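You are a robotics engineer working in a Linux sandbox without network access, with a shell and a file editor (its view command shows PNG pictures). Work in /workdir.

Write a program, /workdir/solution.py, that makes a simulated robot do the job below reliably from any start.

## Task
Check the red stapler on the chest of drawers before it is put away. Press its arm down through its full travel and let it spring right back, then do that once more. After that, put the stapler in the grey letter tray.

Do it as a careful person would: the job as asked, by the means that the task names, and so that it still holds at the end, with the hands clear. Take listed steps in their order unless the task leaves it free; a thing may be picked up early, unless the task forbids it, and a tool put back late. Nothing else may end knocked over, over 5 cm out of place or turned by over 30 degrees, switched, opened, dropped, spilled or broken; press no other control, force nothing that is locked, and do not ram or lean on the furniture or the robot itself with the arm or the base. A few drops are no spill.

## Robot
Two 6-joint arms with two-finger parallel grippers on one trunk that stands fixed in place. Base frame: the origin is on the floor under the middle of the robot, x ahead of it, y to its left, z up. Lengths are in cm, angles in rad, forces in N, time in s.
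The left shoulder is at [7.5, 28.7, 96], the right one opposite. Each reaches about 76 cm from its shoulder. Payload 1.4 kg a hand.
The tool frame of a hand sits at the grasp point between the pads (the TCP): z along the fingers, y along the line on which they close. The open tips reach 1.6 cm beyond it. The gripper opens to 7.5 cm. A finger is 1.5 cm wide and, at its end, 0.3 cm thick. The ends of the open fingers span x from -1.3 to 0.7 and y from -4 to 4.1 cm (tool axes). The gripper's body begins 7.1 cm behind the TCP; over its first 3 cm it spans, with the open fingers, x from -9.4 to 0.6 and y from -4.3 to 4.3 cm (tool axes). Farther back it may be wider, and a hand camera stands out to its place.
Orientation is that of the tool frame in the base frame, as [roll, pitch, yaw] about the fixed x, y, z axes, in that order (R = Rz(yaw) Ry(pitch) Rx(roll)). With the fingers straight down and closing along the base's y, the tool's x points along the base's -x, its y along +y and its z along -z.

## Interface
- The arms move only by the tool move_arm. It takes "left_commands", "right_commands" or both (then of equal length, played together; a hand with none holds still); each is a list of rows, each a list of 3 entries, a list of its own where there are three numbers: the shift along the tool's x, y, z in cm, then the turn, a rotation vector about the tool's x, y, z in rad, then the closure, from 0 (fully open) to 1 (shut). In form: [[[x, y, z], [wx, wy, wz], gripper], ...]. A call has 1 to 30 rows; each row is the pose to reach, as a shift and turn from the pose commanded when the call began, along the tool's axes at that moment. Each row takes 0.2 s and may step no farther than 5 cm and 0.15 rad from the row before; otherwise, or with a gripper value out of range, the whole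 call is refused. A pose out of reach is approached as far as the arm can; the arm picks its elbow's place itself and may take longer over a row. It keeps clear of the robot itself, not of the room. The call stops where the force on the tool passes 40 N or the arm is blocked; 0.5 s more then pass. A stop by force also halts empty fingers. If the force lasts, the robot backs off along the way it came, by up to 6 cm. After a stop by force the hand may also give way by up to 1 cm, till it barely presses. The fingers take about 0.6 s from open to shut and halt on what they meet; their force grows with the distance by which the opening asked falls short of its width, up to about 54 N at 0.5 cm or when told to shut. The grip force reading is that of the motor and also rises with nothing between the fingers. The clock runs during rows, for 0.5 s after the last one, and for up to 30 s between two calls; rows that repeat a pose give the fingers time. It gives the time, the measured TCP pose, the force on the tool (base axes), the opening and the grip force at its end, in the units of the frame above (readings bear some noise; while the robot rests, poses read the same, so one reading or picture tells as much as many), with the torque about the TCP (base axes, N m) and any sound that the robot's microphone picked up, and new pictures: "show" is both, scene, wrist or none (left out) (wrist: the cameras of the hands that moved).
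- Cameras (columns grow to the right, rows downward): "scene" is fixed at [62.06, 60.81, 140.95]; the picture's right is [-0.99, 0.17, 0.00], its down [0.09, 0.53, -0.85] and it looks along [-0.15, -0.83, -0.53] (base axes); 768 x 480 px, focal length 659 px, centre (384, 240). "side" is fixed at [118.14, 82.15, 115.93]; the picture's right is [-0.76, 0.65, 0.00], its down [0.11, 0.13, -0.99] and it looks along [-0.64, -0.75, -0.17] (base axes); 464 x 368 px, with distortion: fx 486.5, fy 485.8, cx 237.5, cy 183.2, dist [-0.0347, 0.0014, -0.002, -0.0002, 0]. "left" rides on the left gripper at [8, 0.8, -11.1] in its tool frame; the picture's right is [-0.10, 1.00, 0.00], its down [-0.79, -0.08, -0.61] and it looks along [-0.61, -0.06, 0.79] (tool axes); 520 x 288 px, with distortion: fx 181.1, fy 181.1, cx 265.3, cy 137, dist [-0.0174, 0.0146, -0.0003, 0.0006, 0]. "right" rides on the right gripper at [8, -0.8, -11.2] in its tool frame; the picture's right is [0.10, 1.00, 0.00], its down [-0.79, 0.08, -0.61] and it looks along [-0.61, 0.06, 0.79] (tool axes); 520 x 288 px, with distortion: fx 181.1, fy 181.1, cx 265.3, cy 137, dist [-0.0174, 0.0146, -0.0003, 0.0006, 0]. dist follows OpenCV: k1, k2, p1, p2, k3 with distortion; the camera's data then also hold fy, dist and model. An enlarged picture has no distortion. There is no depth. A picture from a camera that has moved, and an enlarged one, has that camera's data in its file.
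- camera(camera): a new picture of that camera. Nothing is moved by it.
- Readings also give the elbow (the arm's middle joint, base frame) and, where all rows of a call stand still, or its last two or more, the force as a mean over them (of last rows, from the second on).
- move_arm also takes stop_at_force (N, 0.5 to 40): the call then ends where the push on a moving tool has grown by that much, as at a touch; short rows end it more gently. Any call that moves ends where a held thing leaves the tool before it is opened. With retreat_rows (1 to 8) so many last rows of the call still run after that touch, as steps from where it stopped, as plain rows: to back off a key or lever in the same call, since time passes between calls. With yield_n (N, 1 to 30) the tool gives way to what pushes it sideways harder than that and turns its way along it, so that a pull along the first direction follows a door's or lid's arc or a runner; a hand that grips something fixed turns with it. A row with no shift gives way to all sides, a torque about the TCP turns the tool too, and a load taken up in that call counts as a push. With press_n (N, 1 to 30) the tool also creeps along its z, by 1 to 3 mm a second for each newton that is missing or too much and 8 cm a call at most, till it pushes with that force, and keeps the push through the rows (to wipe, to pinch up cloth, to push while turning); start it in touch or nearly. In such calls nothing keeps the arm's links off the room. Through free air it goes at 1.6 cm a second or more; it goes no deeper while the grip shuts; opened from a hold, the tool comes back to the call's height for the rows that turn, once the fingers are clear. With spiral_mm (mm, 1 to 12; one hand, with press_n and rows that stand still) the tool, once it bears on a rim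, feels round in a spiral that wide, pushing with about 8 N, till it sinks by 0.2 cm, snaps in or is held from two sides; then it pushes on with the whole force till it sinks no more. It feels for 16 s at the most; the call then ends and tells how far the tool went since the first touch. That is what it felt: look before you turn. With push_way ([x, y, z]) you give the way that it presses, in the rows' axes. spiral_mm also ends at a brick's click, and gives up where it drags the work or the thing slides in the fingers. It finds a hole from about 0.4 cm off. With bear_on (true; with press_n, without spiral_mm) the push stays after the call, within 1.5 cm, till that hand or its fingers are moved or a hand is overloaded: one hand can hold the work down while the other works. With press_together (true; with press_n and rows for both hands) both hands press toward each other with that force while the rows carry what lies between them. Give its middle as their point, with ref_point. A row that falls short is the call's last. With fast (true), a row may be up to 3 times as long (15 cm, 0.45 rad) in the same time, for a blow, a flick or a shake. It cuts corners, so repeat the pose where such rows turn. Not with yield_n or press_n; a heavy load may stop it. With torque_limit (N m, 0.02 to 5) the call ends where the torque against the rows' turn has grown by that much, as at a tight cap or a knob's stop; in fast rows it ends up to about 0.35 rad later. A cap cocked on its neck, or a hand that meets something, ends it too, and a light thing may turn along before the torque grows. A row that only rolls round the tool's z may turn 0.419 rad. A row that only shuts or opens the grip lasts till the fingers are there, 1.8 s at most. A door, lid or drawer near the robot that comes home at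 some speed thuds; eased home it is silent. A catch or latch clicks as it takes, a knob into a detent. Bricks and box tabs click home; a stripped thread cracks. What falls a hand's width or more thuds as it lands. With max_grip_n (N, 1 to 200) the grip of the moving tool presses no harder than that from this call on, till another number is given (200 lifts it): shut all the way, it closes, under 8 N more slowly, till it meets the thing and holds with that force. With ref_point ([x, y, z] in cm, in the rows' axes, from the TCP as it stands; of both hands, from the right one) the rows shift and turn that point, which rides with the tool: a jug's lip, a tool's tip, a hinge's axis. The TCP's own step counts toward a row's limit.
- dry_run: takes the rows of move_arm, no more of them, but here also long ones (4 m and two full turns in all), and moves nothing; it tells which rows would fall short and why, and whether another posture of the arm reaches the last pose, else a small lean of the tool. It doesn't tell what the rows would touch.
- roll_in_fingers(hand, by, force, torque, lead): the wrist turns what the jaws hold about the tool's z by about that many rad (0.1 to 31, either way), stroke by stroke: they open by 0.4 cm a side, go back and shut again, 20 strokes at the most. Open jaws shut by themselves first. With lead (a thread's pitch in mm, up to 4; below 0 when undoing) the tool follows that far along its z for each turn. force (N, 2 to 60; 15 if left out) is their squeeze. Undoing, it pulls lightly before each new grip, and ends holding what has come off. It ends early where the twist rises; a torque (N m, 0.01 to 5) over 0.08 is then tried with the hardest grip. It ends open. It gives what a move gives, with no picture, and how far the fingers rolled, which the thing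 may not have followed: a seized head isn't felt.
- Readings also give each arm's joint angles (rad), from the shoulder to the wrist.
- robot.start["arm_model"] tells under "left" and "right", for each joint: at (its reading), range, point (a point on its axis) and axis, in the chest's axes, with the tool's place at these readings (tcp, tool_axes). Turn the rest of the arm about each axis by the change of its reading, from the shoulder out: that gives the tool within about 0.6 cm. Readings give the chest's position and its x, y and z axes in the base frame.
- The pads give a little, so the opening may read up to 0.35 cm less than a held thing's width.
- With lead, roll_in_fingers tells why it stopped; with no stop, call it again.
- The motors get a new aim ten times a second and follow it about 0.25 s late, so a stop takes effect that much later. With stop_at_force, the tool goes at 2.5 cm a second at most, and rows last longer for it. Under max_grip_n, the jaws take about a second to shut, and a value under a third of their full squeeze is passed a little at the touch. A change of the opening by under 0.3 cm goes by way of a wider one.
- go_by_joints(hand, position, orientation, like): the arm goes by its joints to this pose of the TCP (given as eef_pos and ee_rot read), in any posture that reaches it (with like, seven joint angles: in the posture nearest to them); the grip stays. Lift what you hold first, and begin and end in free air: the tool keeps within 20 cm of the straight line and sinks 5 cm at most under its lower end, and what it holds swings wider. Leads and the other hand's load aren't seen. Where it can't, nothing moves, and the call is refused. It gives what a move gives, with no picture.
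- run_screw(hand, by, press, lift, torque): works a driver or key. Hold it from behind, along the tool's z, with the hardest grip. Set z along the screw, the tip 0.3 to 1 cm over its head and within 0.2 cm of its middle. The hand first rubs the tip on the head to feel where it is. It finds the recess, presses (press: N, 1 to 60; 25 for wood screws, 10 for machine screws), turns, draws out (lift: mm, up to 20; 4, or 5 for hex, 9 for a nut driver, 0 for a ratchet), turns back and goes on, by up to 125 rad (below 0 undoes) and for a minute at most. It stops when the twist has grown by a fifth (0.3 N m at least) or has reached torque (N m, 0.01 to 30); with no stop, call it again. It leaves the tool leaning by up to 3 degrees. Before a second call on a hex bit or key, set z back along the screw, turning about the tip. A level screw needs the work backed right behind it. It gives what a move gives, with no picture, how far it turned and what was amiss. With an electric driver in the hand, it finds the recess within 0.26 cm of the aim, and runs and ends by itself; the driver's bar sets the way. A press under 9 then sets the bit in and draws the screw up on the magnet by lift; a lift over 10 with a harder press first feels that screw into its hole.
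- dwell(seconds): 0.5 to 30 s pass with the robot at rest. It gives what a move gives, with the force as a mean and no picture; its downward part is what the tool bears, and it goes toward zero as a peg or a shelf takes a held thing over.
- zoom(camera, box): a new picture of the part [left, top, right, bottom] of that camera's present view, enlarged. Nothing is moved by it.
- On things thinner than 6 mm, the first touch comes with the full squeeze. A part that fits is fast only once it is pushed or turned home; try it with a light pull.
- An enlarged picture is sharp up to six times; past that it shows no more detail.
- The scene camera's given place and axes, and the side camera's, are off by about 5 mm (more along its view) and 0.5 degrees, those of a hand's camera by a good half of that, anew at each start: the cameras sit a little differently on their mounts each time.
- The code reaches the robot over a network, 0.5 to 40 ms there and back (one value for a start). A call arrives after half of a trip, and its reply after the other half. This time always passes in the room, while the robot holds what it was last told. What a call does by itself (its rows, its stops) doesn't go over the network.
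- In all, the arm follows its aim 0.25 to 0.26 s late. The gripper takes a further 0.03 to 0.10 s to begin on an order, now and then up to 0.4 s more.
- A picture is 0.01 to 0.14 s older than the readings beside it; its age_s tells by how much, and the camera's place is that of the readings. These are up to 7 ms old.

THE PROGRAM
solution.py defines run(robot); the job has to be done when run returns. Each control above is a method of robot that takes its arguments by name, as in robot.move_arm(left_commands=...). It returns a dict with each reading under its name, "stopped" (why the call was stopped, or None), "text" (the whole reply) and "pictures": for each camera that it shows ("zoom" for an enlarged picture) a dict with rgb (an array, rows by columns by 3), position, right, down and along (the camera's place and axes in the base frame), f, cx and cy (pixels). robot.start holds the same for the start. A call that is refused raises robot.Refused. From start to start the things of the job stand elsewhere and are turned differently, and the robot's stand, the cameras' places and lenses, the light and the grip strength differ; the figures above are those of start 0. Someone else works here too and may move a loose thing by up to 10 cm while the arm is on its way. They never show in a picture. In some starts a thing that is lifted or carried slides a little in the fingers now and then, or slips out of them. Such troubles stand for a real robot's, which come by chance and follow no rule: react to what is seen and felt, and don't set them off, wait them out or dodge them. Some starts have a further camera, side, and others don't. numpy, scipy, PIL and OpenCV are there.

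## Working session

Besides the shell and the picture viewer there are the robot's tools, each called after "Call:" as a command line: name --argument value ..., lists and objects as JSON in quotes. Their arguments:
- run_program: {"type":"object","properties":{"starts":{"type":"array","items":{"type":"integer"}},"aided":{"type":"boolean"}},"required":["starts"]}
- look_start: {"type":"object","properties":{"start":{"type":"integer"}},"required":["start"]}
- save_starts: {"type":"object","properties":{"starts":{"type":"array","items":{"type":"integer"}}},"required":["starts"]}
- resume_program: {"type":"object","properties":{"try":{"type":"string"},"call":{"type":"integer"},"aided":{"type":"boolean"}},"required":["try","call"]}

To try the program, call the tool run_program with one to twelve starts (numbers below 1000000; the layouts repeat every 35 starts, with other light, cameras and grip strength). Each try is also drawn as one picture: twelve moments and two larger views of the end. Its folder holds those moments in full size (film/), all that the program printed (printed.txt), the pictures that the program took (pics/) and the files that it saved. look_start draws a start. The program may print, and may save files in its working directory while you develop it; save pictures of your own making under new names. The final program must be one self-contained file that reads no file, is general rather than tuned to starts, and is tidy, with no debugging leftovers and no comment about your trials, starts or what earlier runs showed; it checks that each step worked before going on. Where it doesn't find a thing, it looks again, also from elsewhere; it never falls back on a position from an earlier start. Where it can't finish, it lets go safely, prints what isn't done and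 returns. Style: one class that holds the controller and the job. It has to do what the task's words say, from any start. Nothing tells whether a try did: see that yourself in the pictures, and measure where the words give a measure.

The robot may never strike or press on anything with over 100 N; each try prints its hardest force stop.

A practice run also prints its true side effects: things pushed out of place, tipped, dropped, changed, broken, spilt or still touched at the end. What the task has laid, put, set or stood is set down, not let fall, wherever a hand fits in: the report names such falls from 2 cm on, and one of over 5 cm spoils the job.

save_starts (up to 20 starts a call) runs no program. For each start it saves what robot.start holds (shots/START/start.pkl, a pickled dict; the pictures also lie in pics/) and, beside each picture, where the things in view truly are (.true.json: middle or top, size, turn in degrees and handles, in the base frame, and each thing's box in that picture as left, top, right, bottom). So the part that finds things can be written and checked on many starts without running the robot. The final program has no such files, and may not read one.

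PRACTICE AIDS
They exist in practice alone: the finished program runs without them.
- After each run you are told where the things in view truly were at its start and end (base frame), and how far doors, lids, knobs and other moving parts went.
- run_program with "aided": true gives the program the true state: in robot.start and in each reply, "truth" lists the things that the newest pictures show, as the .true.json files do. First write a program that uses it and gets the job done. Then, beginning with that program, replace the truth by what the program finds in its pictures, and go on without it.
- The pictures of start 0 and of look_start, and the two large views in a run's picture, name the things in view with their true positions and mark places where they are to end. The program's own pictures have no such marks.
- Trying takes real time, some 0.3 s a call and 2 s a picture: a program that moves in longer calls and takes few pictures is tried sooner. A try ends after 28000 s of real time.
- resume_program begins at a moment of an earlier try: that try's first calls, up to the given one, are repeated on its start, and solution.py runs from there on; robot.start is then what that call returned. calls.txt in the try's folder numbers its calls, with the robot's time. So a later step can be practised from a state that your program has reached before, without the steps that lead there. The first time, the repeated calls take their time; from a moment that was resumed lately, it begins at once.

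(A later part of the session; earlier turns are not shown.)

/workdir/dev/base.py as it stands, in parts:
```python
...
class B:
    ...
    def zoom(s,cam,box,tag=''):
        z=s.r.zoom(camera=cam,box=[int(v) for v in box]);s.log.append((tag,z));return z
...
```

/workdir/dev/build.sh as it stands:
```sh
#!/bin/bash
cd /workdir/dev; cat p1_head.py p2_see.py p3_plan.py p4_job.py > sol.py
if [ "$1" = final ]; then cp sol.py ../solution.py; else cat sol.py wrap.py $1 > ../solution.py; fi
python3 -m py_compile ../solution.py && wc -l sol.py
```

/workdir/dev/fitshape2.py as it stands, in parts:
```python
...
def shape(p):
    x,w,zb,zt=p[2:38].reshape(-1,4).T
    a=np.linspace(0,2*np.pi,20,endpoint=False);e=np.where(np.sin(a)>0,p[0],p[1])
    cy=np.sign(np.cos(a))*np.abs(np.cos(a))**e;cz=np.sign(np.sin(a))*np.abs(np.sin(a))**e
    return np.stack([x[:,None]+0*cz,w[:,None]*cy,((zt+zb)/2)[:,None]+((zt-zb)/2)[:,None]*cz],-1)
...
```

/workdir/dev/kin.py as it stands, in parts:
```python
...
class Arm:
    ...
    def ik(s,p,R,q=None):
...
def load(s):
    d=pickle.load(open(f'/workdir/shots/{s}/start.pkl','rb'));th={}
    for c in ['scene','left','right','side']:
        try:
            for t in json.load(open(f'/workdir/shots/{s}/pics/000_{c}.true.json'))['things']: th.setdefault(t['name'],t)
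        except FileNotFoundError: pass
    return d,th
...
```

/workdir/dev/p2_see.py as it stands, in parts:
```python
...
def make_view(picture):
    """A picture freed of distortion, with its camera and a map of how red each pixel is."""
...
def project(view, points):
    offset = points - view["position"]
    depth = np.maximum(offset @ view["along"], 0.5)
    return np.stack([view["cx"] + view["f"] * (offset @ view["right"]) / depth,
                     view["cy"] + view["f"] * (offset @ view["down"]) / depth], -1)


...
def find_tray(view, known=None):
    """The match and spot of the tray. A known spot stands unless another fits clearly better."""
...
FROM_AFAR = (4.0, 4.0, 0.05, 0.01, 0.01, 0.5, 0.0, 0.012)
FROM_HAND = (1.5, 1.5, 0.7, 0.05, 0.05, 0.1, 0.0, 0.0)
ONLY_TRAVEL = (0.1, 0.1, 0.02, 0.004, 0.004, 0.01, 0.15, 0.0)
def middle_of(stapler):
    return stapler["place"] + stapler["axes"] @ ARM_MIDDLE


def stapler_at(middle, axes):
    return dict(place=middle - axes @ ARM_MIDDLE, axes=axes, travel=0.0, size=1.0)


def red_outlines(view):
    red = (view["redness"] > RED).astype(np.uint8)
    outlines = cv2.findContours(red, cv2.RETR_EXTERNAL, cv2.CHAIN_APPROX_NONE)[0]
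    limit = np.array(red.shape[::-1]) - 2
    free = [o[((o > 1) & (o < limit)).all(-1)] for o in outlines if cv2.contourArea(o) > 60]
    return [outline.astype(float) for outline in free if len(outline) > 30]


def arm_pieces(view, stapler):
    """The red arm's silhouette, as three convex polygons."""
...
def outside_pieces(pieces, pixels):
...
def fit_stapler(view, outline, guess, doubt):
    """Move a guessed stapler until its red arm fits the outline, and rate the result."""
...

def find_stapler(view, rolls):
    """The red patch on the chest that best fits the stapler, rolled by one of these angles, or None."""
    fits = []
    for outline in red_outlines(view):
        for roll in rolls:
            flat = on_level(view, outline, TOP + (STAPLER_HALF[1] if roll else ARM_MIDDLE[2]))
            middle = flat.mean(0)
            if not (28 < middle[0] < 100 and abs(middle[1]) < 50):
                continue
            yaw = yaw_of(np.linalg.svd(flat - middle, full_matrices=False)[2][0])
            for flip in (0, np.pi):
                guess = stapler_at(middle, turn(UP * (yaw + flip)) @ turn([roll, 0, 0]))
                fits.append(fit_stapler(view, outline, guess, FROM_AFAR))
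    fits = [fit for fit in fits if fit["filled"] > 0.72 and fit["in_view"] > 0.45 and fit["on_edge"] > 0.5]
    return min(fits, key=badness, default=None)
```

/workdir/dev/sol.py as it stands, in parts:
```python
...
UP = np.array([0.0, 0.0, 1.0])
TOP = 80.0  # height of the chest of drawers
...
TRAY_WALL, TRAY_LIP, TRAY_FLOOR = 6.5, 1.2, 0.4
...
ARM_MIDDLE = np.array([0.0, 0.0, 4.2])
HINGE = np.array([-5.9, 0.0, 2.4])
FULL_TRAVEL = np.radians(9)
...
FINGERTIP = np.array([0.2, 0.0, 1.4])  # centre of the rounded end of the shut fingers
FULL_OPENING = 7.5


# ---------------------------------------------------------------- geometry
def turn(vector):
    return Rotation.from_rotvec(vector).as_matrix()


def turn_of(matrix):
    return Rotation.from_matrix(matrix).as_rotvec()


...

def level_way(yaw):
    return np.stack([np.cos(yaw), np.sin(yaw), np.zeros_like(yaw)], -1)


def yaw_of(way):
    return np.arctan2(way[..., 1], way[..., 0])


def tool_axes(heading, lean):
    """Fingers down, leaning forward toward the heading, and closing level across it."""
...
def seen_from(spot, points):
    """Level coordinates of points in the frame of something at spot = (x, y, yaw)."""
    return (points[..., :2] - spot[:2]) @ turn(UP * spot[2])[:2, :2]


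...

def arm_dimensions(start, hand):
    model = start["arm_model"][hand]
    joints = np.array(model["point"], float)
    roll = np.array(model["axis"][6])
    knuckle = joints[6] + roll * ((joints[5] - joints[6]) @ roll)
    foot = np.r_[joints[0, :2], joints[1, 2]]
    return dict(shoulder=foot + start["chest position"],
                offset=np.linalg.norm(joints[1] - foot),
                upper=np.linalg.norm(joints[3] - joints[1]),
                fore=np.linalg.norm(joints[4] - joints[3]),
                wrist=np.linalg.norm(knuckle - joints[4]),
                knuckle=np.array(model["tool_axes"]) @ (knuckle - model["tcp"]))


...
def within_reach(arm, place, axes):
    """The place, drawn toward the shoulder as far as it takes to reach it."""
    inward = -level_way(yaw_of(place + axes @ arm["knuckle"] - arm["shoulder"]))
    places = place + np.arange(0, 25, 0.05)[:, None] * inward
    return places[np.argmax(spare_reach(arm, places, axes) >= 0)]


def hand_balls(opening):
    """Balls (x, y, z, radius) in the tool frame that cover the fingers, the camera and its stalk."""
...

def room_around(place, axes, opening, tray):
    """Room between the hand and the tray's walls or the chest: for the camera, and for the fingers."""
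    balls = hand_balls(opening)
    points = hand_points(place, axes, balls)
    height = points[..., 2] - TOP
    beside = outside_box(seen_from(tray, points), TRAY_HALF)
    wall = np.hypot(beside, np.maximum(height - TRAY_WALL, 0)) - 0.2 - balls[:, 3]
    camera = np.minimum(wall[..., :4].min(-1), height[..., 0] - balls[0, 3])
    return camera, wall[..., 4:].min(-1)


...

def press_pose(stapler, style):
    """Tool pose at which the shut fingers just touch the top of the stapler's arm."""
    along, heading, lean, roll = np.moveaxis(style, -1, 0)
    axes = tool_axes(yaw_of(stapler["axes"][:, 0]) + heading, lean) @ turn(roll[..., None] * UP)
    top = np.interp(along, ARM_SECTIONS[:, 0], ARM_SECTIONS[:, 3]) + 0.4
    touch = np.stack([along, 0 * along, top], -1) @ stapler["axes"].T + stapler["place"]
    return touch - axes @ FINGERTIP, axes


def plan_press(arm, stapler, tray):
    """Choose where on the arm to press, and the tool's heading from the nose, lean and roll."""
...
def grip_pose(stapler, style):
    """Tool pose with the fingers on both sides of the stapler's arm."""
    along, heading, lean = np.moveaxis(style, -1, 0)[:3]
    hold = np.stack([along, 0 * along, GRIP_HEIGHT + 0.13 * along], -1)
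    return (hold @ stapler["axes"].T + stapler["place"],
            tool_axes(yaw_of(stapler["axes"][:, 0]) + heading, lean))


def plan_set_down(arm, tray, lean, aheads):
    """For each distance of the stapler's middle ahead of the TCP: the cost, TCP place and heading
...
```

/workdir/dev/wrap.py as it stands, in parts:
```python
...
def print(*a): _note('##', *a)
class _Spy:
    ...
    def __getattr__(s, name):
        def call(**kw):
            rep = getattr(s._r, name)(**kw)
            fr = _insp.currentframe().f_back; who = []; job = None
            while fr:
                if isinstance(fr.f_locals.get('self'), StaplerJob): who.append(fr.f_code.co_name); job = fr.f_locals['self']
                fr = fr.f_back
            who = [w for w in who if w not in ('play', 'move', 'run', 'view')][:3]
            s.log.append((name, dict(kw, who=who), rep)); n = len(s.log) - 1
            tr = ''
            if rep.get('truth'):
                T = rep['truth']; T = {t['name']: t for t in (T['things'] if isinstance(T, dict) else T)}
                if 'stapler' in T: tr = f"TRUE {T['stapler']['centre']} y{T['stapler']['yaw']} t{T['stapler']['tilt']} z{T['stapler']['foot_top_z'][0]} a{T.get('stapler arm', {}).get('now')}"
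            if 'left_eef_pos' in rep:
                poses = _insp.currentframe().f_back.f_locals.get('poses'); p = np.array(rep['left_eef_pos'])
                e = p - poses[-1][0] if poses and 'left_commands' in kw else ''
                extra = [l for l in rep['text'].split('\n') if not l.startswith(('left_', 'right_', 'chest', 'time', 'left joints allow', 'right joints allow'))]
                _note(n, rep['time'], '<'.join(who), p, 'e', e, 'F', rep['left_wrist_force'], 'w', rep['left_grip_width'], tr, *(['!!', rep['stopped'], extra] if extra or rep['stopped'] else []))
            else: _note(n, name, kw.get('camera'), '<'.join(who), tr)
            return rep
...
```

```bash
cd /workdir/dev && cp p4_job.py p4_old.py && python3 - <<'EOF'
import re
h=open('p1_head.py').read()
h=h.replace('''FULL_OPENING = 7.5
''','''FULL_OPENING = 7.5
JOINT_STIFFNESS = (8000, 8000, 8000, 8000, 1100, 1000, 1000)  # N cm per rad
''')
h=h.replace('''def level_way(yaw):''','''def eased(count):
    """Shares from 0 to 1 that start and end slowly."""
    time = np.linspace(0, 1, count + 1)[1:]
    return time ** 2 * (3 - 2 * time)


def level_way(yaw):''')
open('p1_head.py','w').write(h)

s=open('p2_see.py').read()
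s=s.replace("FROM_HAND = (1.5, 1.5, 0.7, 0.05, 0.05, 0.1, 0.0, 0.0)","FROM_HAND = (1.5, 1.5, 1.2, 0.05, 0.05, 0.1, 0.0, 0.0)\nIN_FINGERS = (0.8, 0.8, 0.8, 0.12, 0.12, 0.12, 0.0, 0.0)")
open('p2_see.py','w').write(s)

p=open('p3_plan.py').read()
p=p.replace('''def arm_dimensions(start, hand):''','''def pose_in(reading, hand):
    return (np.array(reading[f"{hand}_eef_pos"], float),
            Rotation.from_euler("xyz", reading[f"{hand}_ee_rot"]).as_matrix())


def joint_lines(model, angles):
    """Each joint's axis at these angles, with a point on it measured from the TCP."""
    rotation, shift, lines = np.eye(3), np.zeros(3), []
    for point, axis, change in zip(np.array(model["point"]), np.array(model["axis"]), np.subtract(angles, model["at"])):
        lines.append((shift + rotation @ point, rotation @ axis))
        step = turn(change * axis)
        shift, rotation = shift + rotation @ (point - step @ point), rotation @ step
    return [(point - shift - rotation @ model["tcp"], axis) for point, axis in lines]


def bearing_down(joints, place, axes, force):
    """The aim with which the soft joints, held at this pose, push the fingertip straight down."""
    shift, tip = np.zeros(3), axes @ FINGERTIP
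    for (point, axis), stiffness in zip(joints[::-1], JOINT_STIFFNESS[::-1]):
        give = turn(axis * (axis @ np.cross(tip - point, -force * UP)) / stiffness)
        shift, axes = point + give @ (shift - point), give @ axes
    return place + shift, axes


def arm_dimensions(start, hand):''')
p=p.replace('''def room_around(place''','''def height_over_tray(axes):
    """The TCP's height at which the lowest part of the hand is level with the tray's rim."""
    balls = hand_balls(FULL_OPENING)
    return TOP + TRAY_WALL - np.min(balls[:, :3] @ axes[2] - balls[:, 3])


def room_around(place''')
p=p.replace('''def press_pose(stapler, style):
    """Tool pose at which the shut fingers just touch the top of the stapler's arm."""''','''def press_pose(stapler, style, travel=0.0):
    """Tool pose at which the shut fingers touch the top of the stapler's arm at this travel."""''')
p=p.replace('''    touch = np.stack([along, 0 * along, top], -1) @ stapler["axes"].T + stapler["place"]
    return touch - axes @ FINGERTIP, axes''','''    touch = (np.stack([along, 0 * along, top], -1) - HINGE) @ turn([0, travel, 0]).T + HINGE
    return touch @ stapler["axes"].T + stapler["place"] - axes @ FINGERTIP, axes''')
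open('p3_plan.py','w').write(p)
EOF
cat > p4_job.py <<'EOF'


# ---------------------------------------------------------------- the job

class StaplerJob:
    """Drives the left hand through the job, checking each step by sight and by feel.

    Places are kept as a fixed camera sees them; bias is what the hand's readings differ from that.
    """

    TRAVEL_HEIGHT = TOP + 19.0

    def __init__(self, robot):
        self.robot = robot
        self.reading = robot.start
        self.cameras = [name for name in ("scene", "side") if name in robot.start["pictures"]]
        self.arm = arm_dimensions(robot.start, "left")
        self.bias = np.zeros(3)
        self.home = self.aim = self.measured()
        self.opening = FULL_OPENING
        self.stapler = self.tray = None
        self.staplers_seen, self.trays_seen = {}, {}
        self.newly_surveyed = False
        self.presses = 0

    # ------------------------------------------------------------ moving

    def measured(self):
        place, axes = pose_in(self.reading, "left")
        return place - self.bias, axes

    def lag(self):
        """How far the hand stands above its aim."""
        return self.measured()[0][2] - self.aim[0][2]

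    def add_bias(self, error):
        self.bias = self.bias + error
        self.aim = (self.aim[0] - error, self.aim[1])
        self.home = (self.home[0] - error, self.home[1])
        self.arm["shoulder"] = self.arm["shoulder"] - error

    def play(self, poses):
        """Run through the poses; False if the robot stopped short."""
        origin, frame = self.aim
        closure = float(1 - self.opening / FULL_OPENING)
        self.reading = self.robot.move_arm(left_commands=[
            [(frame.T @ (place - origin)).tolist(), turn_of(frame.T @ axes).tolist(), closure] for place, axes in poses])
        arrived = not self.reading["stopped"] and "out of reach" not in self.reading["text"]
        self.aim = poses[-1] if arrived else self.measured()
        return arrived

    def move(self, place, axes=None, pace=1.2):
        """Ease along a straight line, kept within reach, at about pace cm a row."""
        origin, frame = self.aim
        swing = np.zeros(3) if axes is None else turn_of(axes @ frame.T)
        rows = int(max(np.linalg.norm(place - origin) / pace, np.linalg.norm(swing) / 0.06)) + 3
        legs = -(-rows // 30)
        for leg in range(legs):
            poses = []
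            for share in (leg + eased(-(-rows // legs))) / legs:
                turned = turn(share * swing) @ frame
                poses.append((within_reach(self.arm, origin + share * (place - origin), turned), turned))
            if not self.play(poses):
                return False
        return True

    def rise(self, by, pace=1.2):
        return self.move(self.aim[0] + by * UP, pace=pace)

    def travel(self, place, axes):
        """Go to a pose by way of a height at which the hand clears everything on the chest."""
        near = np.linalg.norm((place - self.aim[0])[:2]) < 10 and np.linalg.norm(turn_of(axes @ self.aim[1].T)) < 0.6
        height = height_over_tray(self.aim[1]) + 2.5 if near else self.TRAVEL_HEIGHT
        if height > self.aim[0][2] + 1:
            self.rise(height - self.aim[0][2])
        if height > place[2] + 1:
            self.move(np.r_[place[:2], height], axes, pace=2.0)
            return self.move(place, axes)
        return self.move(place, axes, pace=1.2 if near else 2.0)

    def line_up(self, place, axes):
        """Go to a pose and take out the level error that the soft joints leave."""
        self.move(place, axes, pace=1.0)
        for _ in range(3):
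            error = (place - self.measured()[0]) * [1, 1, 0]
            if abs(error @ self.stapler["axes"][:, 1]) < 0.25 and np.linalg.norm(error) < 0.6:
                break
            self.move(self.aim[0] + error)

    def set_opening(self, opening):
        self.opening = opening
        return self.play([self.aim] * 4)

    def park_right_hand(self):
        """Draw the idle hand back toward its shoulder if it hangs where the left arm must pass."""
        place, axes = pose_in(self.reading, "right")
        parked = arm_dimensions(self.robot.start, "right")["shoulder"] + [16, 7, 3]
        if place[1] > parked[1]:
            shift = axes.T @ (parked - place)
            self.reading = self.robot.move_arm(right_commands=[[(share * shift).tolist(), [0, 0, 0], 0] for share in eased(12)])

    # ------------------------------------------------------------ looking

    def view(self, camera):
        view = make_view(self.robot.camera(camera=camera)["pictures"][camera])
        return dict(view, position=view["position"] - self.bias) if camera == "left" else view

    def close_up(self, camera, stapler):
        """An enlarged picture from a fixed camera, just wide enough for the stapler."""
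        picture = self.robot.start["pictures"][camera]
        half = 10.5 * picture["f"] / np.linalg.norm(middle_of(stapler) - picture["position"])
        size = np.array(picture["rgb"].shape[1::-1])
        centre = project(picture, middle_of(stapler)).clip(half, size - half)
        box = np.r_[centre - half, centre + half].round().astype(int).tolist()
        return self.robot.zoom(camera=camera, box=box)["pictures"]["zoom"]

    def look_from_afar(self):
        self.staplers_seen, self.trays_seen = {}, {}
        for camera in self.cameras:
            view = self.view(camera)
            match, tray = find_tray(view)
            if match > 0.5:
                self.trays_seen[camera] = tray
            stapler = find_stapler(view)
            if stapler:
                self.staplers_seen[camera] = find_stapler(make_view(self.close_up(camera, stapler))) or stapler

    def survey(self):
        """Find the stapler and the tray, with the hand out of the way; if need be, from elsewhere."""
        ahead = [(self.arm["shoulder"] + 40 * level_way(yaw) + 5 * UP, tool_axes(heading, 0.1))
                 for yaw, heading in ((-0.55, -0.55), (0.0, -0.8))]
        for vantage in [self.home] + ahead:
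            if np.linalg.norm(vantage[0] - self.aim[0]) > 1:
                self.travel(*vantage)
            self.look_from_afar()
            for camera, tray in self.trays_seen.items():
                if camera in self.staplers_seen:
                    self.stapler, self.tray, self.newly_surveyed = self.staplers_seen[camera], tray, True
                    return
        raise RuntimeError("the stapler and the tray could not both be found")

    def tray_stayed(self):
        """False, with the tray's place brought up to date, if it has been moved."""
        found = {camera: find_tray(self.view(camera), spot) for camera, spot in self.trays_seen.items()}
        camera = max(found, key=lambda name: found[name][0])
        change = found[camera][1] - self.trays_seen[camera]
        print("tray", {c: (round(m, 2), s - self.trays_seen[c]) for c, (m, s) in found.items()})
        if np.linalg.norm(change[:2]) < 1.0 and abs(np.sin(change[2])) < 0.06:
            return True
        self.tray = self.tray + change
        self.trays_seen = {name: spot + change for name, spot in self.trays_seen.items()}
        return False

    def fit_from_hand(self, guess, doubt):
        view = self.view("left")
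        fits = [fit_stapler(view, outline, guess, doubt) for outline in red_outlines(view)]
        fits = [fit for fit in fits if fit["filled"] > 0.7 and fit["on_edge"] > 0.55]
        return min(fits, key=lambda fit: fit["cost"], default=None)

    def look_closely(self):
        """Match hand and stapler through the hand's camera; False if the stapler is not where it was."""
        was = middle_of(self.stapler)
        fit = self.fit_from_hand(stapler_at(was, self.stapler["axes"]), FROM_HAND)
        if not fit or fit["axes"][:, 0] @ self.stapler["axes"][:, 0] < np.cos(0.25):
            return False
        error = middle_of(fit) - was
        if np.linalg.norm(error[:2]) < 6:
            self.add_bias(error if self.newly_surveyed else error * UP)
            self.stapler = stapler_at(was if self.newly_surveyed else was + error * [1, 1, 0],
                                      turn(UP * yaw_of(fit["axes"][:, 0])))
            self.newly_surveyed = False
        return np.linalg.norm(error[:2]) < 2.8

    def fit_in_close_ups(self, pictures, references, doubt):
        """Fit the stapler anew for each fixed camera that sees enough of it past the hand."""
        fits = {}
        for camera, reference in references.items():
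            view = make_view(pictures[camera])
            pieces = arm_pieces(view, reference)
            near = [outline for outline in red_outlines(view) if outside_pieces(pieces, outline).min() < 5]
            if near:
                fit = fit_stapler(view, np.vstack(near), reference, doubt)
                if fit["filled"] > 0.6 and fit["on_edge"] > 0.55:
                    fits[camera] = fit
        return fits

    def close_ups(self):
        return {camera: self.close_up(camera, stapler) for camera, stapler in self.staplers_seen.items()}

    def choose(self, plan):
        style, cost = plan(self.arm, self.stapler, self.tray)
        print("plan", plan.__name__, style, round(cost, 1))
        return style

    def approach(self, plan, pose_of, hover):
        """Bring the hand over the stapler, starting over whenever something has been moved meanwhile."""
        for _ in range(6):
            axes = pose_of(self.stapler, self.choose(plan))[1]
            lookout = self.stapler["place"] - 3.0 * level_way(yaw_of(axes[:, 2]))
            self.opening = FULL_OPENING
            self.travel(np.r_[lookout[:2], height_over_tray(axes) + 4.0], axes)
            if self.look_closely() and self.tray_stayed():
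                style = self.choose(plan)
                self.opening = style[3] if plan is plan_grip else 0.0
                place, axes = pose_of(self.stapler, style)
                self.move(place + hover * UP, axes, pace=0.8)
                if self.look_closely():
                    return style
            self.survey()
        raise RuntimeError("the hand could not be lined up with the stapler")

    # ------------------------------------------------------------ pressing

    def press_twice(self):
        style = self.approach(plan_press, press_pose, 2.5)
        while self.presses < 2:
            if not self.stroke(style):
                raise RuntimeError("the stapler's arm did not go through its travel")
            self.presses += 1
            if not self.look_closely() and self.presses < 2:
                self.survey()
                style = self.approach(plan_press, press_pose, 2.5)

    def fingertip(self):
        place, axes = self.measured()
        return place + axes @ FINGERTIP

    def stroke(self, style):
        touch, axes = press_pose(self.stapler, style)
        bottom = press_pose(self.stapler, style, FULL_TRAVEL)[0]
        self.line_up(touch + 1.2 * UP, axes)
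        before = self.close_ups()
        top = self.aim[0]
        way = bottom - touch - 1.2 * UP
        joints = joint_lines(self.robot.start["arm_model"]["left"], self.reading["left_joint angles"])

        def aim_at(effort):
            return bearing_down(joints, top + way * min(effort / 6.0, 1.0), axes, effort)

        effort, heights, thuds = 0.0, [], []
        for harder, rows in ((8.0, 14), (11.0, 5), (14.0, 5)):
            self.play([aim_at(effort + share * (harder - effort)) for share in eased(rows)])
            effort = harder
            heights.append(self.stapler["axes"].T @ (self.fingertip() - bottom - axes @ FINGERTIP))
            thuds.append("thud" in self.reading["text"])
            if len(heights) > 1 and heights[-2][2] - heights[-1][2] < 0.4:
                break
        pressed = self.close_ups()
        self.play([aim_at(effort * (1 - share)) for share in eased(9)] + [(top + 2.5 * share * UP, axes) for share in eased(4)])
        released = self.close_ups()
        at_rest = self.fit_in_close_ups(before, self.staplers_seen, FROM_AFAR)
        pressed, released = (self.fit_in_close_ups(pictures, at_rest, ONLY_TRAVEL) for pictures in (pressed, released))
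        print("stroke", *heights, thuds, *({c: round(float(np.degrees(f["travel"])), 1) for c, f in fits.items()} for fits in (pressed, released)))
        return abs(heights[-1][2]) < 1.5

    # ------------------------------------------------------------ putting away

    def in_hand(self):
        return 2.4 < self.reading["left_grip_width"] < 4.6

    def held_pose(self, expected):
        """The stapler's pose in the tool frame as the hand's camera sees it."""
        place, axes = self.measured()
        fit = self.fit_from_hand(stapler_at(place + axes @ middle_of(expected), axes @ expected["axes"]), IN_FINGERS)
        return stapler_at(axes.T @ (middle_of(fit) - place), axes.T @ fit["axes"]) if fit else expected

    def carry_to_tray(self):
        style = self.approach(plan_grip, grip_pose, 4.5)
        place, axes = grip_pose(self.stapler, style)
        self.line_up(place + 3.5 * UP, axes)
        self.rise(-3.5 - 0.7, pace=0.8)
        free_lag = self.lag()
        self.set_opening(0.0)
        if not self.in_hand():
            return False
        place, axes = self.measured()
        gripped = self.held_pose(stapler_at(axes.T @ (middle_of(self.stapler) - place), axes.T @ self.stapler["axes"]))
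        ahead = -style[0] * np.sign(np.cos(style[1]))
        if not (self.rise(TRAY_WALL + 6.0) and self.in_hand()):
            return False
        held = self.held_pose(gripped)
        print("held", middle_of(gripped), middle_of(held) - middle_of(gripped), np.degrees(turn_of(held["axes"] @ gripped["axes"].T)))
        cost, place, heading = plan_set_down(self.arm, self.tray, style[2], [ahead])[0]
        axes = tool_axes(heading, style[2])
        if not (self.move(np.r_[place[:2], self.aim[0][2]], axes, pace=1.6) and self.in_hand()):
            return False
        self.tray_stayed()
        if not (self.move(place + 3.0 * UP, pace=1.0) and self.in_hand()):
            return False
        held = self.held_pose(held)
        print("held", middle_of(held) - middle_of(gripped), np.degrees(turn_of(held["axes"] @ gripped["axes"].T)))
        loaded_lag = self.lag()
        for _ in range(10):
            self.rise(-0.7)
            if self.lag() > np.clip(free_lag - 0.3, loaded_lag + 0.7, loaded_lag + 1.5):
                break
        place, axes = self.measured()
        self.stapler = stapler_at(np.r_[(place + axes @ middle_of(held))[:2], TOP + TRAY_FLOOR + ARM_MIDDLE[2]],
                                  turn(UP * yaw_of(axes @ held["axes"][:, 0])))
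        return True

    def run(self):
        try:
            self.survey()
            self.park_right_hand()
            self.press_twice()
            carried = self.carry_to_tray()
            self.set_opening(6.2)
            self.rise(9.0)
            seen = self.look_closely()
            self.travel(*self.home)
            self.tray_stayed()
            self.look_from_afar()
            print("carried", carried, seen, seen_from(self.tray, self.stapler["place"]), list(self.staplers_seen))
        except (RuntimeError, self.robot.Refused) as problem:
            print(f"Stopped: {problem}")


def run(robot):
    StaplerJob(robot).run()
EOF
python3 - <<'EOF'
s=open('/workdir/dev/p2_see.py').read()
s=s.replace('def find_stapler(view, rolls):\n    """The red patch on the chest that best fits the stapler, rolled by one of these angles, or None."""','def find_stapler(view):\n    """The stapler, upright or on its side, that best fits a red patch on the chest, or None."""')
s=s.replace("for roll in rolls:","for roll in (0, np.pi / 2, -np.pi / 2):")
open('/workdir/dev/p2_see.py','w').write(s)
w=open('/workdir/dev/wrap.py').read()
w=w.replace("e = p - poses[-1][0] if","p = p - job.bias; e = p - poses[-1][0] if")
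w=w.replace("s.log.append((name, dict(kw, who=who), rep))","s.log.append((name, dict(kw, who=who, bias=job.bias.copy(), stapler=job.stapler, tray=job.tray), rep))")
w=w.replace("[rep['stopped'], extra]","[rep['stopped'], extra]")
open('/workdir/dev/wrap.py','w').write(w)
EOF
./build.sh && python3 - <<'EOF'
import sys; sys.path.insert(0,'/workdir/dev')
from kin import *
from sol import *
np.set_printoptions(precision=2,suppress=True,linewidth=200)
for s in range(35):
    d,th=load(s);arm=arm_dimensions(d,'left');A=Arm(d,'left');st=th['stapler'];t=th['letter tray']
    S=dict(place=np.r_[st['centre'][:2],80],axes=turn(UP*np.radians(st['yaw']+180)));tray=np.r_[t['centre'][:2],np.radians(t['yaw'])]
    a,c=plan_press(arm,S,tray);p,R=press_pose(S,a,FULL_TRAVEL)
    q,ok=A.ik(p,R); q7=np.insert(q,2,0)
    J=joint_lines(d['arm_model']['left'],q7)
    p2,R2=bearing_down(J,p,R,14); q2,ok2=A.ik(p2,R2,q)
    B=Arm(d,'right');pl,ax=pose_in(d,'right');pk=arm_dimensions(d,'right')['shoulder']+[16,7,3]
    print(s,a[0],np.degrees(a[1:]).round(),q2,q2-q,ok2,(p2-p), B.ik(pk,ax,B.q0)[0][3].round(2) if pl[1]>pk[1] else '')
EOF
```

```text
809 sol.py
0 3.5 [ 0. 60. 25.] [ 0.47  1.25  1.02  0.28  1.51 -0.44] [ 0.    0.12  0.08  0.25 -0.01  0.02] True [ -8.37   3.95 -14.32] 1.38
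1 3.5 [180.  36.   0.] [ 0.23  0.97  1.19  0.72  1.28 -0.5 ] [-0.    0.1   0.06  0.12  0.05  0.  ] True [-5.61  2.08 -7.52] 1.38
2 3.5 [180.  24.   0.] [ 0.46  0.93  1.19  0.84  1.48 -0.24] [-0.    0.09  0.05  0.08  0.01  0.  ] True [-4.06  2.19 -5.94] 1.38
3 3.5 [10. 57. 25.] [ 0.32  1.21  1.05  0.35  1.31 -0.6 ] [0.   0.12 0.08 0.24 0.02 0.02] True [ -8.51   3.02 -13.37] 1.38
4 2.5 [ 0. 57.  0.] [ 0.42  1.24  0.95  0.4   1.3  -0.2 ] [0.   0.12 0.08 0.23 0.04 0.  ] True [ -7.51   4.02 -12.97] 1.38
5 3.5 [ 0. 51.  0.] [ 0.38  1.16  1.04  0.47  1.35 -0.21] [-0.    0.11  0.07  0.21  0.03 -0.  ] True [ -7.41   3.49 -11.52] 1.38
6 3.5 [180.  39.   0.] [ 0.39  1.02  1.15  0.62  1.52 -0.08] [-0.    0.1   0.06  0.16  0.01 -0.  ] True [-6.49  2.81 -8.84] 1.38
7 3.5 [ 0. 48.  0.] [ 0.21  1.11  1.06  0.57  1.21 -0.41] [-0.    0.11  0.07  0.18  0.06 -0.  ] True [ -6.89   2.44 -10.14] 1.38
8 3.5 [190.  54.   0.] [ 0.15  1.09  1.14  0.52  1.   -0.62] [ 0.    0.1   0.06  0.16  0.1  -0.  ] True [-6.11  2.4  -9.82] 1.38
9 3.5 [ 0. 39.  0.] [0.25 1.08 1.03 0.68 1.72 0.21] [ 0.    0.1   0.06  0.15 -0.02  0.  ] True [-6.77  1.35 -8.98] 
10 3.5 [180.  51.   0.] [ 0.21  1.09  1.16  0.41  1.42 -0.15] [ 0.    0.11  0.07  0.21  0.02 -0.  ] True [ -8.1    2.08 -11.39] 1.38
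11 2.5 [350.  60.  25.] [ 0.52  1.28  0.94  0.32  1.74 -0.29] [-0.    0.12  0.08  0.24 -0.04  0.02] True [ -7.88   3.69 -13.95] 1.37
12 3.5 [180.  42.   0.] [ 0.09  1.03  1.12  0.69  1.17 -0.59] [-0.    0.1   0.06  0.13  0.07 -0.  ] True [-6.07  1.62 -8.36] 1.38
13 3.5 [180.  24.   0.] [ 0.2   0.94  1.16  0.9   1.36 -0.56] [-0.    0.09  0.05  0.06  0.02 -0.  ] True [-4.12  1.23 -5.76] 
14 3.5 [ 0. 42.  0.] [ 0.36  1.08  1.05  0.68  1.25 -0.44] [-0.    0.1   0.06  0.15  0.05 -0.  ] True [-5.96  3.13 -9.  ] 1.38
15 3.5 [180.  27.   0.] [0.49 0.94 1.19 0.79 1.66 0.2 ] [ 0.    0.09  0.06  0.09 -0.01  0.  ] True [-4.64  2.23 -6.42] 1.38
16 3.5 [ 0. 45.  0.] [ 0.44  1.09  1.07  0.59  1.31 -0.32] [-0.    0.11  0.07  0.17  0.04 -0.  ] True [-6.36  3.74 -9.89] 1.39
17 3.5 [180.  39.   0.] [ 0.24  1.    1.17  0.69  1.24 -0.52] [-0.    0.1   0.06  0.13  0.05 -0.  ] True [-5.79  2.32 -8.  ] 1.38
18 3.5 [180.  36.   0.] [ 0.29  1.01  1.13  0.71  1.35 -0.36] [-0.    0.1   0.06  0.13  0.03 -0.  ] True [-5.82  2.35 -7.93] 1.38
19 3.5 [180.  33.   0.] [ 0.38  0.99  1.15  0.73  1.45 -0.22] [-0.    0.1   0.06  0.12  0.02  0.  ] True [-5.51  2.55 -7.55] 1.38
20 3.5 [180.  33.   0.] [ 0.16  0.98  1.15  0.74  1.39 -0.33] [-0.    0.1   0.06  0.12  0.03  0.  ] True [-5.77  1.37 -7.41] 
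21 3.5 [10. 48.  0.] [ 0.29  1.1   1.09  0.56  1.2  -0.43] [-0.    0.11  0.07  0.17  0.06  0.  ] True [-6.59  2.95 -9.98] 1.38
22 1.5 [350.  60.  25.] [ 0.42  1.3   0.92  0.34  1.45 -0.48] [ 0.    0.12  0.08  0.25 -0.    0.02] True [ -8.47   3.67 -14.58] 1.37
23 3.5 [10. 51.  0.] [ 0.36  1.15  1.02  0.53  1.19 -0.39] [-0.    0.11  0.07  0.19  0.06  0.  ] True [ -6.64   3.51 -10.8 ] 1.38
24 3.5 [ 0. 54.  0.] [ 0.33  1.19  1.01  0.43  1.34 -0.2 ] [-0.    0.11  0.07  0.22  0.03  0.  ] True [ -7.77   3.22 -12.23] 1.38
25 3.5 [180.  24.   0.] [ 0.2   0.96  1.11  0.99  1.28 -0.84] [-0.    0.09  0.05  0.05  0.03  0.  ] True [-3.64  1.3  -5.53] 1.38
26 3.5 [180.  42.   0.] [ 0.21  1.01  1.15  0.73  1.11 -0.73] [-0.    0.1   0.06  0.12  0.08 -0.  ] True [-5.27  2.43 -7.82] 1.38
27 3.5 [180.  27.   0.] [ 0.24  0.92  1.21  0.84  1.34 -0.55] [-0.    0.09  0.06  0.08  0.03  0.  ] True [-4.47  1.59 -6.05] 1.38
28 3.5 [180.  30.   0.] [0.53 0.95 1.14 1.02 1.99 1.12] [ 0.    0.09  0.05  0.04 -0.06 -0.  ] True [-3.66  0.92 -5.54] 1.38
29 3.5 [180.  24.   0.] [ 0.33  0.93  1.18  0.84  1.49 -0.21] [-0.    0.09  0.05  0.08  0.01  0.  ] True [-4.34  1.63 -5.97] 1.38
30 3.5 [180.  51.   0.] [0.41 1.08 1.18 0.41 1.82 0.24] [ 0.    0.11  0.07  0.2  -0.04  0.  ] True [ -7.66   2.66 -11.03] 1.38
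31 3.5 [180.  33.   0.] [ 0.34  0.99  1.13  0.8   1.29 -0.55] [-0.    0.09  0.06  0.1   0.04 -0.  ] True [-4.89  2.51 -7.07] 1.38
32 3.5 [190.  42.   0.] [ 0.11  1.04  1.09  0.77  1.11 -0.74] [-0.    0.1   0.06  0.12  0.08  0.  ] True [-5.43  1.89 -7.92] 1.38
33 3.5 [180.  51.   0.] [ 0.19  1.08  1.14  0.51  1.11 -0.5 ] [ 0.    0.1   0.07  0.17  0.07 -0.  ] True [ -6.63   2.49 -10.03] 1.38
34 3.5 [ 0. 39.  0.] [ 0.28  1.02  1.1   0.78  1.16 -0.69] [-0.    0.1   0.06  0.11  0.07  0.  ] True [-5.07  2.65 -7.66] 1.38
```

Call:
run_program --starts '[0,14,22,25,8]' --aided true

```text
start 0: the program ran to its end; ended at 44 s after 29 calls; force stops 0; side effects: stapler arm is still touched; picture: runs/007_start0/film.png
truly, at the start (base frame, cm): stapler arm middle [65.8, 1.5, 84.1], turned to -0.0 degrees (shut 0.0, open 9.0); stapler middle [65.9, 1.4, 81.6], turned 150.0 degrees; tray top [45.5, -8.5, 80.4], turned -132.0 degrees; letter tray middle [45.5, -8.5, 83.2], turned -132.0 degrees
truly, at the end (base frame, cm): stapler arm middle [65.8, 1.5, 83.8], turned to 2.9 degrees (shut 0.0, open 9.0); stapler middle [65.9, 1.4, 81.6], turned 150.0 degrees; tray top [45.5, -8.5, 80.4], turned -132.0 degrees; cream paper creaser middle [65.5, 11.3, 80.3], turned 138.0 degrees; dial middle [82.7, -2.1, 84.8], turned to 0.0 degrees (shut 0.0, open 355.0); kitchen timer middle [82.7, -2.1, 81.7], turned -135.0 degrees; top chest drawer middle [66.4, 9.9, 67.9], slid to 0.0 (shut 0.0, open 34.3); index card middle [69.9, 23.2, 80.1], turned -133.0 degrees; pen pot middle [91.9, 7.1, 84.9], turned 135.0 degrees; letter tray middle [45.5, -8.5, 83.2], turned -132.0 degrees; rubber stamp middle [80.5, 33.8, 83.9], turned -135.0 degrees; second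 chest drawer middle [66.4, 10.0, 51.5], slid to 0.0 (shut 0.0, open 34.3); ink pad middle [99.0, 22.6, 80.8], turned -135.0 degrees
truly, parts that move: stapler arm turns from 0 (shut) to 9 (open) degrees: -0 at the start, -0 to 9 on the way, 2.9 at the end; dial turns from 0 (shut) to 355 (open) degrees: 0 at the start, 0 to 0 on the way, 0 at the end; top chest drawer slides from 0 (shut) to 343 (open) mm: 0 at the start, 0 to 0 on the way, 0 at the end; second chest drawer slides from 0 (shut) to 343 (open) mm: 0 at the start, 0 to 0 on the way, 0 at the end
## Stopped: row 1 steps farther than a row can; nothing moved

start 14: the program ran to its end; ended at 78 s after 68 calls; force stops 0; side effects: none; picture: runs/007_start14/film.png
truly, at the start (base frame, cm): stapler arm middle [58.7, 7.7, 84.1], turned to -0.0 degrees (shut 0.0, open 9.0); stapler middle [58.8, 7.6, 81.6], turned 127.0 degrees; tray top [55.5, -13.2, 80.4], turned 44.0 degrees; letter tray middle [55.5, -13.2, 83.2], turned 44.0 degrees; cream paper creaser middle [65.8, 11.6, 80.3], turned 138.0 degrees
truly, at the end (base frame, cm): stapler arm middle [51.6, -9.0, 84.5], turned to -0.0 degrees (shut 0.0, open 9.0); stapler middle [51.7, -9.1, 82.0], turned 135.0 degrees; tray top [55.6, -13.3, 80.4], turned 44.0 degrees; letter tray middle [55.6, -13.3, 83.2], turned 44.0 degrees; cream paper creaser middle [65.8, 11.6, 80.3], turned 138.0 degrees
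truly, parts that move: stapler arm turns from 0 (shut) to 9 (open) degrees: -0 at the start, -0 to 9 on the way, -0 at the end; dial turns from 0 (shut) to 355 (open) degrees: 0 at the start, 0 to 0 on the way, 0 at the end; top chest drawer slides from 0 (shut) to 343 (open) mm: 0 at the start, 0 to 0 on the way, 0 at the end; second chest drawer slides from 0 (shut) to 343 (open) mm: 0 at the start, 0 to 0 on the way, 0 at the end
## carried True True [-0.18  4.59] ['scene', 'side']

start 22: the program ran to its end; ended at 23 s after 17 calls; force stops 0; side effects: stapler arm is still touched; picture: runs/007_start22/film.png
truly, at the start (base frame, cm): stapler arm middle [69.1, 1.8, 84.1], turned to -0.0 degrees (shut 0.0, open 9.0); stapler middle [69.2, 1.8, 81.6], turned 158.0 degrees; tray top [57.8, -15.4, 80.4], turned -135.0 degrees; letter tray middle [57.8, -15.4, 83.2], turned -135.0 degrees
truly, at the end (base frame, cm): stapler arm middle [69.1, 1.8, 84.0], turned to 0.8 degrees (shut 0.0, open 9.0); stapler middle [69.2, 1.8, 81.6], turned 158.0 degrees; tray top [57.8, -15.4, 80.4], turned -135.0 degrees; dial middle [82.7, -2.1, 84.8], turned to 0.0 degrees (shut 0.0, open 355.0); kitchen timer middle [82.7, -2.1, 81.7], turned -135.0 degrees; cream paper creaser middle [73.3, 12.3, 80.3], turned 138.0 degrees; letter tray middle [57.8, -15.4, 83.2], turned -135.0 degrees; top chest drawer middle [66.4, 9.9, 67.9], slid to 0.0 (shut 0.0, open 34.3); pen pot middle [91.9, 7.1, 84.9], turned 135.0 degrees; index card middle [77.6, 24.2, 80.1], turned -133.0 degrees; ink pad middle [99.0, 22.6, 80.8], turned -135.0 degrees; second chest drawer middle [66.4, 10.0, 51.5], slid to 0.0 (shut 0.0, open 34.3); rubber stamp middle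 [88.2, 34.8, 83.9], turned -135.0 degrees
truly, parts that move: stapler arm turns from 0 (shut) to 9 (open) degrees: -0 at the start, -0 to 0.8 on the way, 0.8 at the end; dial turns from 0 (shut) to 355 (open) degrees: 0 at the start, 0 to 0 on the way, 0 at the end; top chest drawer slides from 0 (shut) to 343 (open) mm: 0 at the start, 0 to 0 on the way, 0 at the end; second chest drawer slides from 0 (shut) to 343 (open) mm: 0 at the start, 0 to 0 on the way, 0 at the end
## Stopped: row 1 steps farther than a row can; nothing moved

start 25: the program ran to its end; ended at 77 s after 65 calls; force stops 0; side effects: none; picture: runs/007_start25/film.png
truly, at the start (base frame, cm): stapler arm middle [57.6, 13.7, 84.1], turned to -0.0 degrees (shut 0.0, open 9.0); stapler middle [57.6, 13.9, 81.6], turned -62.0 degrees; tray top [49.6, -11.3, 80.4], turned -154.0 degrees; letter tray middle [49.6, -11.3, 83.2], turned -154.0 degrees
truly, at the end (base frame, cm): stapler arm middle [51.1, -11.3, 84.5], turned to -0.0 degrees (shut 0.0, open 9.0); stapler middle [50.9, -11.3, 82.0], turned -27.0 degrees; tray top [51.1, -12.7, 80.4], turned -154.0 degrees; letter tray middle [51.1, -12.7, 83.2], turned -154.0 degrees
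truly, parts that move: stapler arm turns from 0 (shut) to 9 (open) degrees: -0 at the start, -0 to 9 on the way, -0 at the end; top chest drawer slides from 0 (shut) to 343 (open) mm: 0 at the start, 0 to 0 on the way, 0 at the end; dial turns from 0 (shut) to 355 (open) degrees: 0 at the start, 0 to 0 on the way, 0 at the end; second chest drawer slides from 0 (shut) to 343 (open) mm: 0 at the start, 0 to 0 on the way, 0 at the end
## carried True True [-1.07 -0.51] ['scene', 'side']

start 8: the program ran to its end; ended at 78 s after 68 calls; force stops 0; side effects: none; picture: runs/007_start8/film.png
truly, at the start (base frame, cm): stapler arm middle [66.3, 7.9, 84.1], turned to -0.0 degrees (shut 0.0, open 9.0); stapler middle [66.3, 8.0, 81.6], turned -69.0 degrees; tray top [56.9, -14.5, 80.4], turned -135.0 degrees; letter tray middle [56.9, -14.5, 83.2], turned -135.0 degrees
truly, at the end (base frame, cm): stapler arm middle [54.2, -8.3, 84.5], turned to -0.0 degrees (shut 0.0, open 9.0); stapler middle [54.1, -8.2, 82.0], turned -47.0 degrees; tray top [57.2, -14.7, 80.4], turned -135.0 degrees; letter tray middle [57.2, -14.7, 83.2], turned -135.0 degrees
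truly, parts that move: stapler arm turns from 0 (shut) to 9 (open) degrees: -0 at the start, -0 to 9 on the way, -0 at the end; dial turns from 0 (shut) to 355 (open) degrees: 0 at the start, 0 to 0 on the way, 0 at the end; top chest drawer slides from 0 (shut) to 343 (open) mm: 0 at the start, 0 to 0 on the way, 0 at the end; second chest drawer slides from 0 (shut) to 343 (open) mm: 0 at the start, 0 to 0 on the way, 0 at the end
## carried True True [-1.18 -5.92] ['scene', 'side']
```

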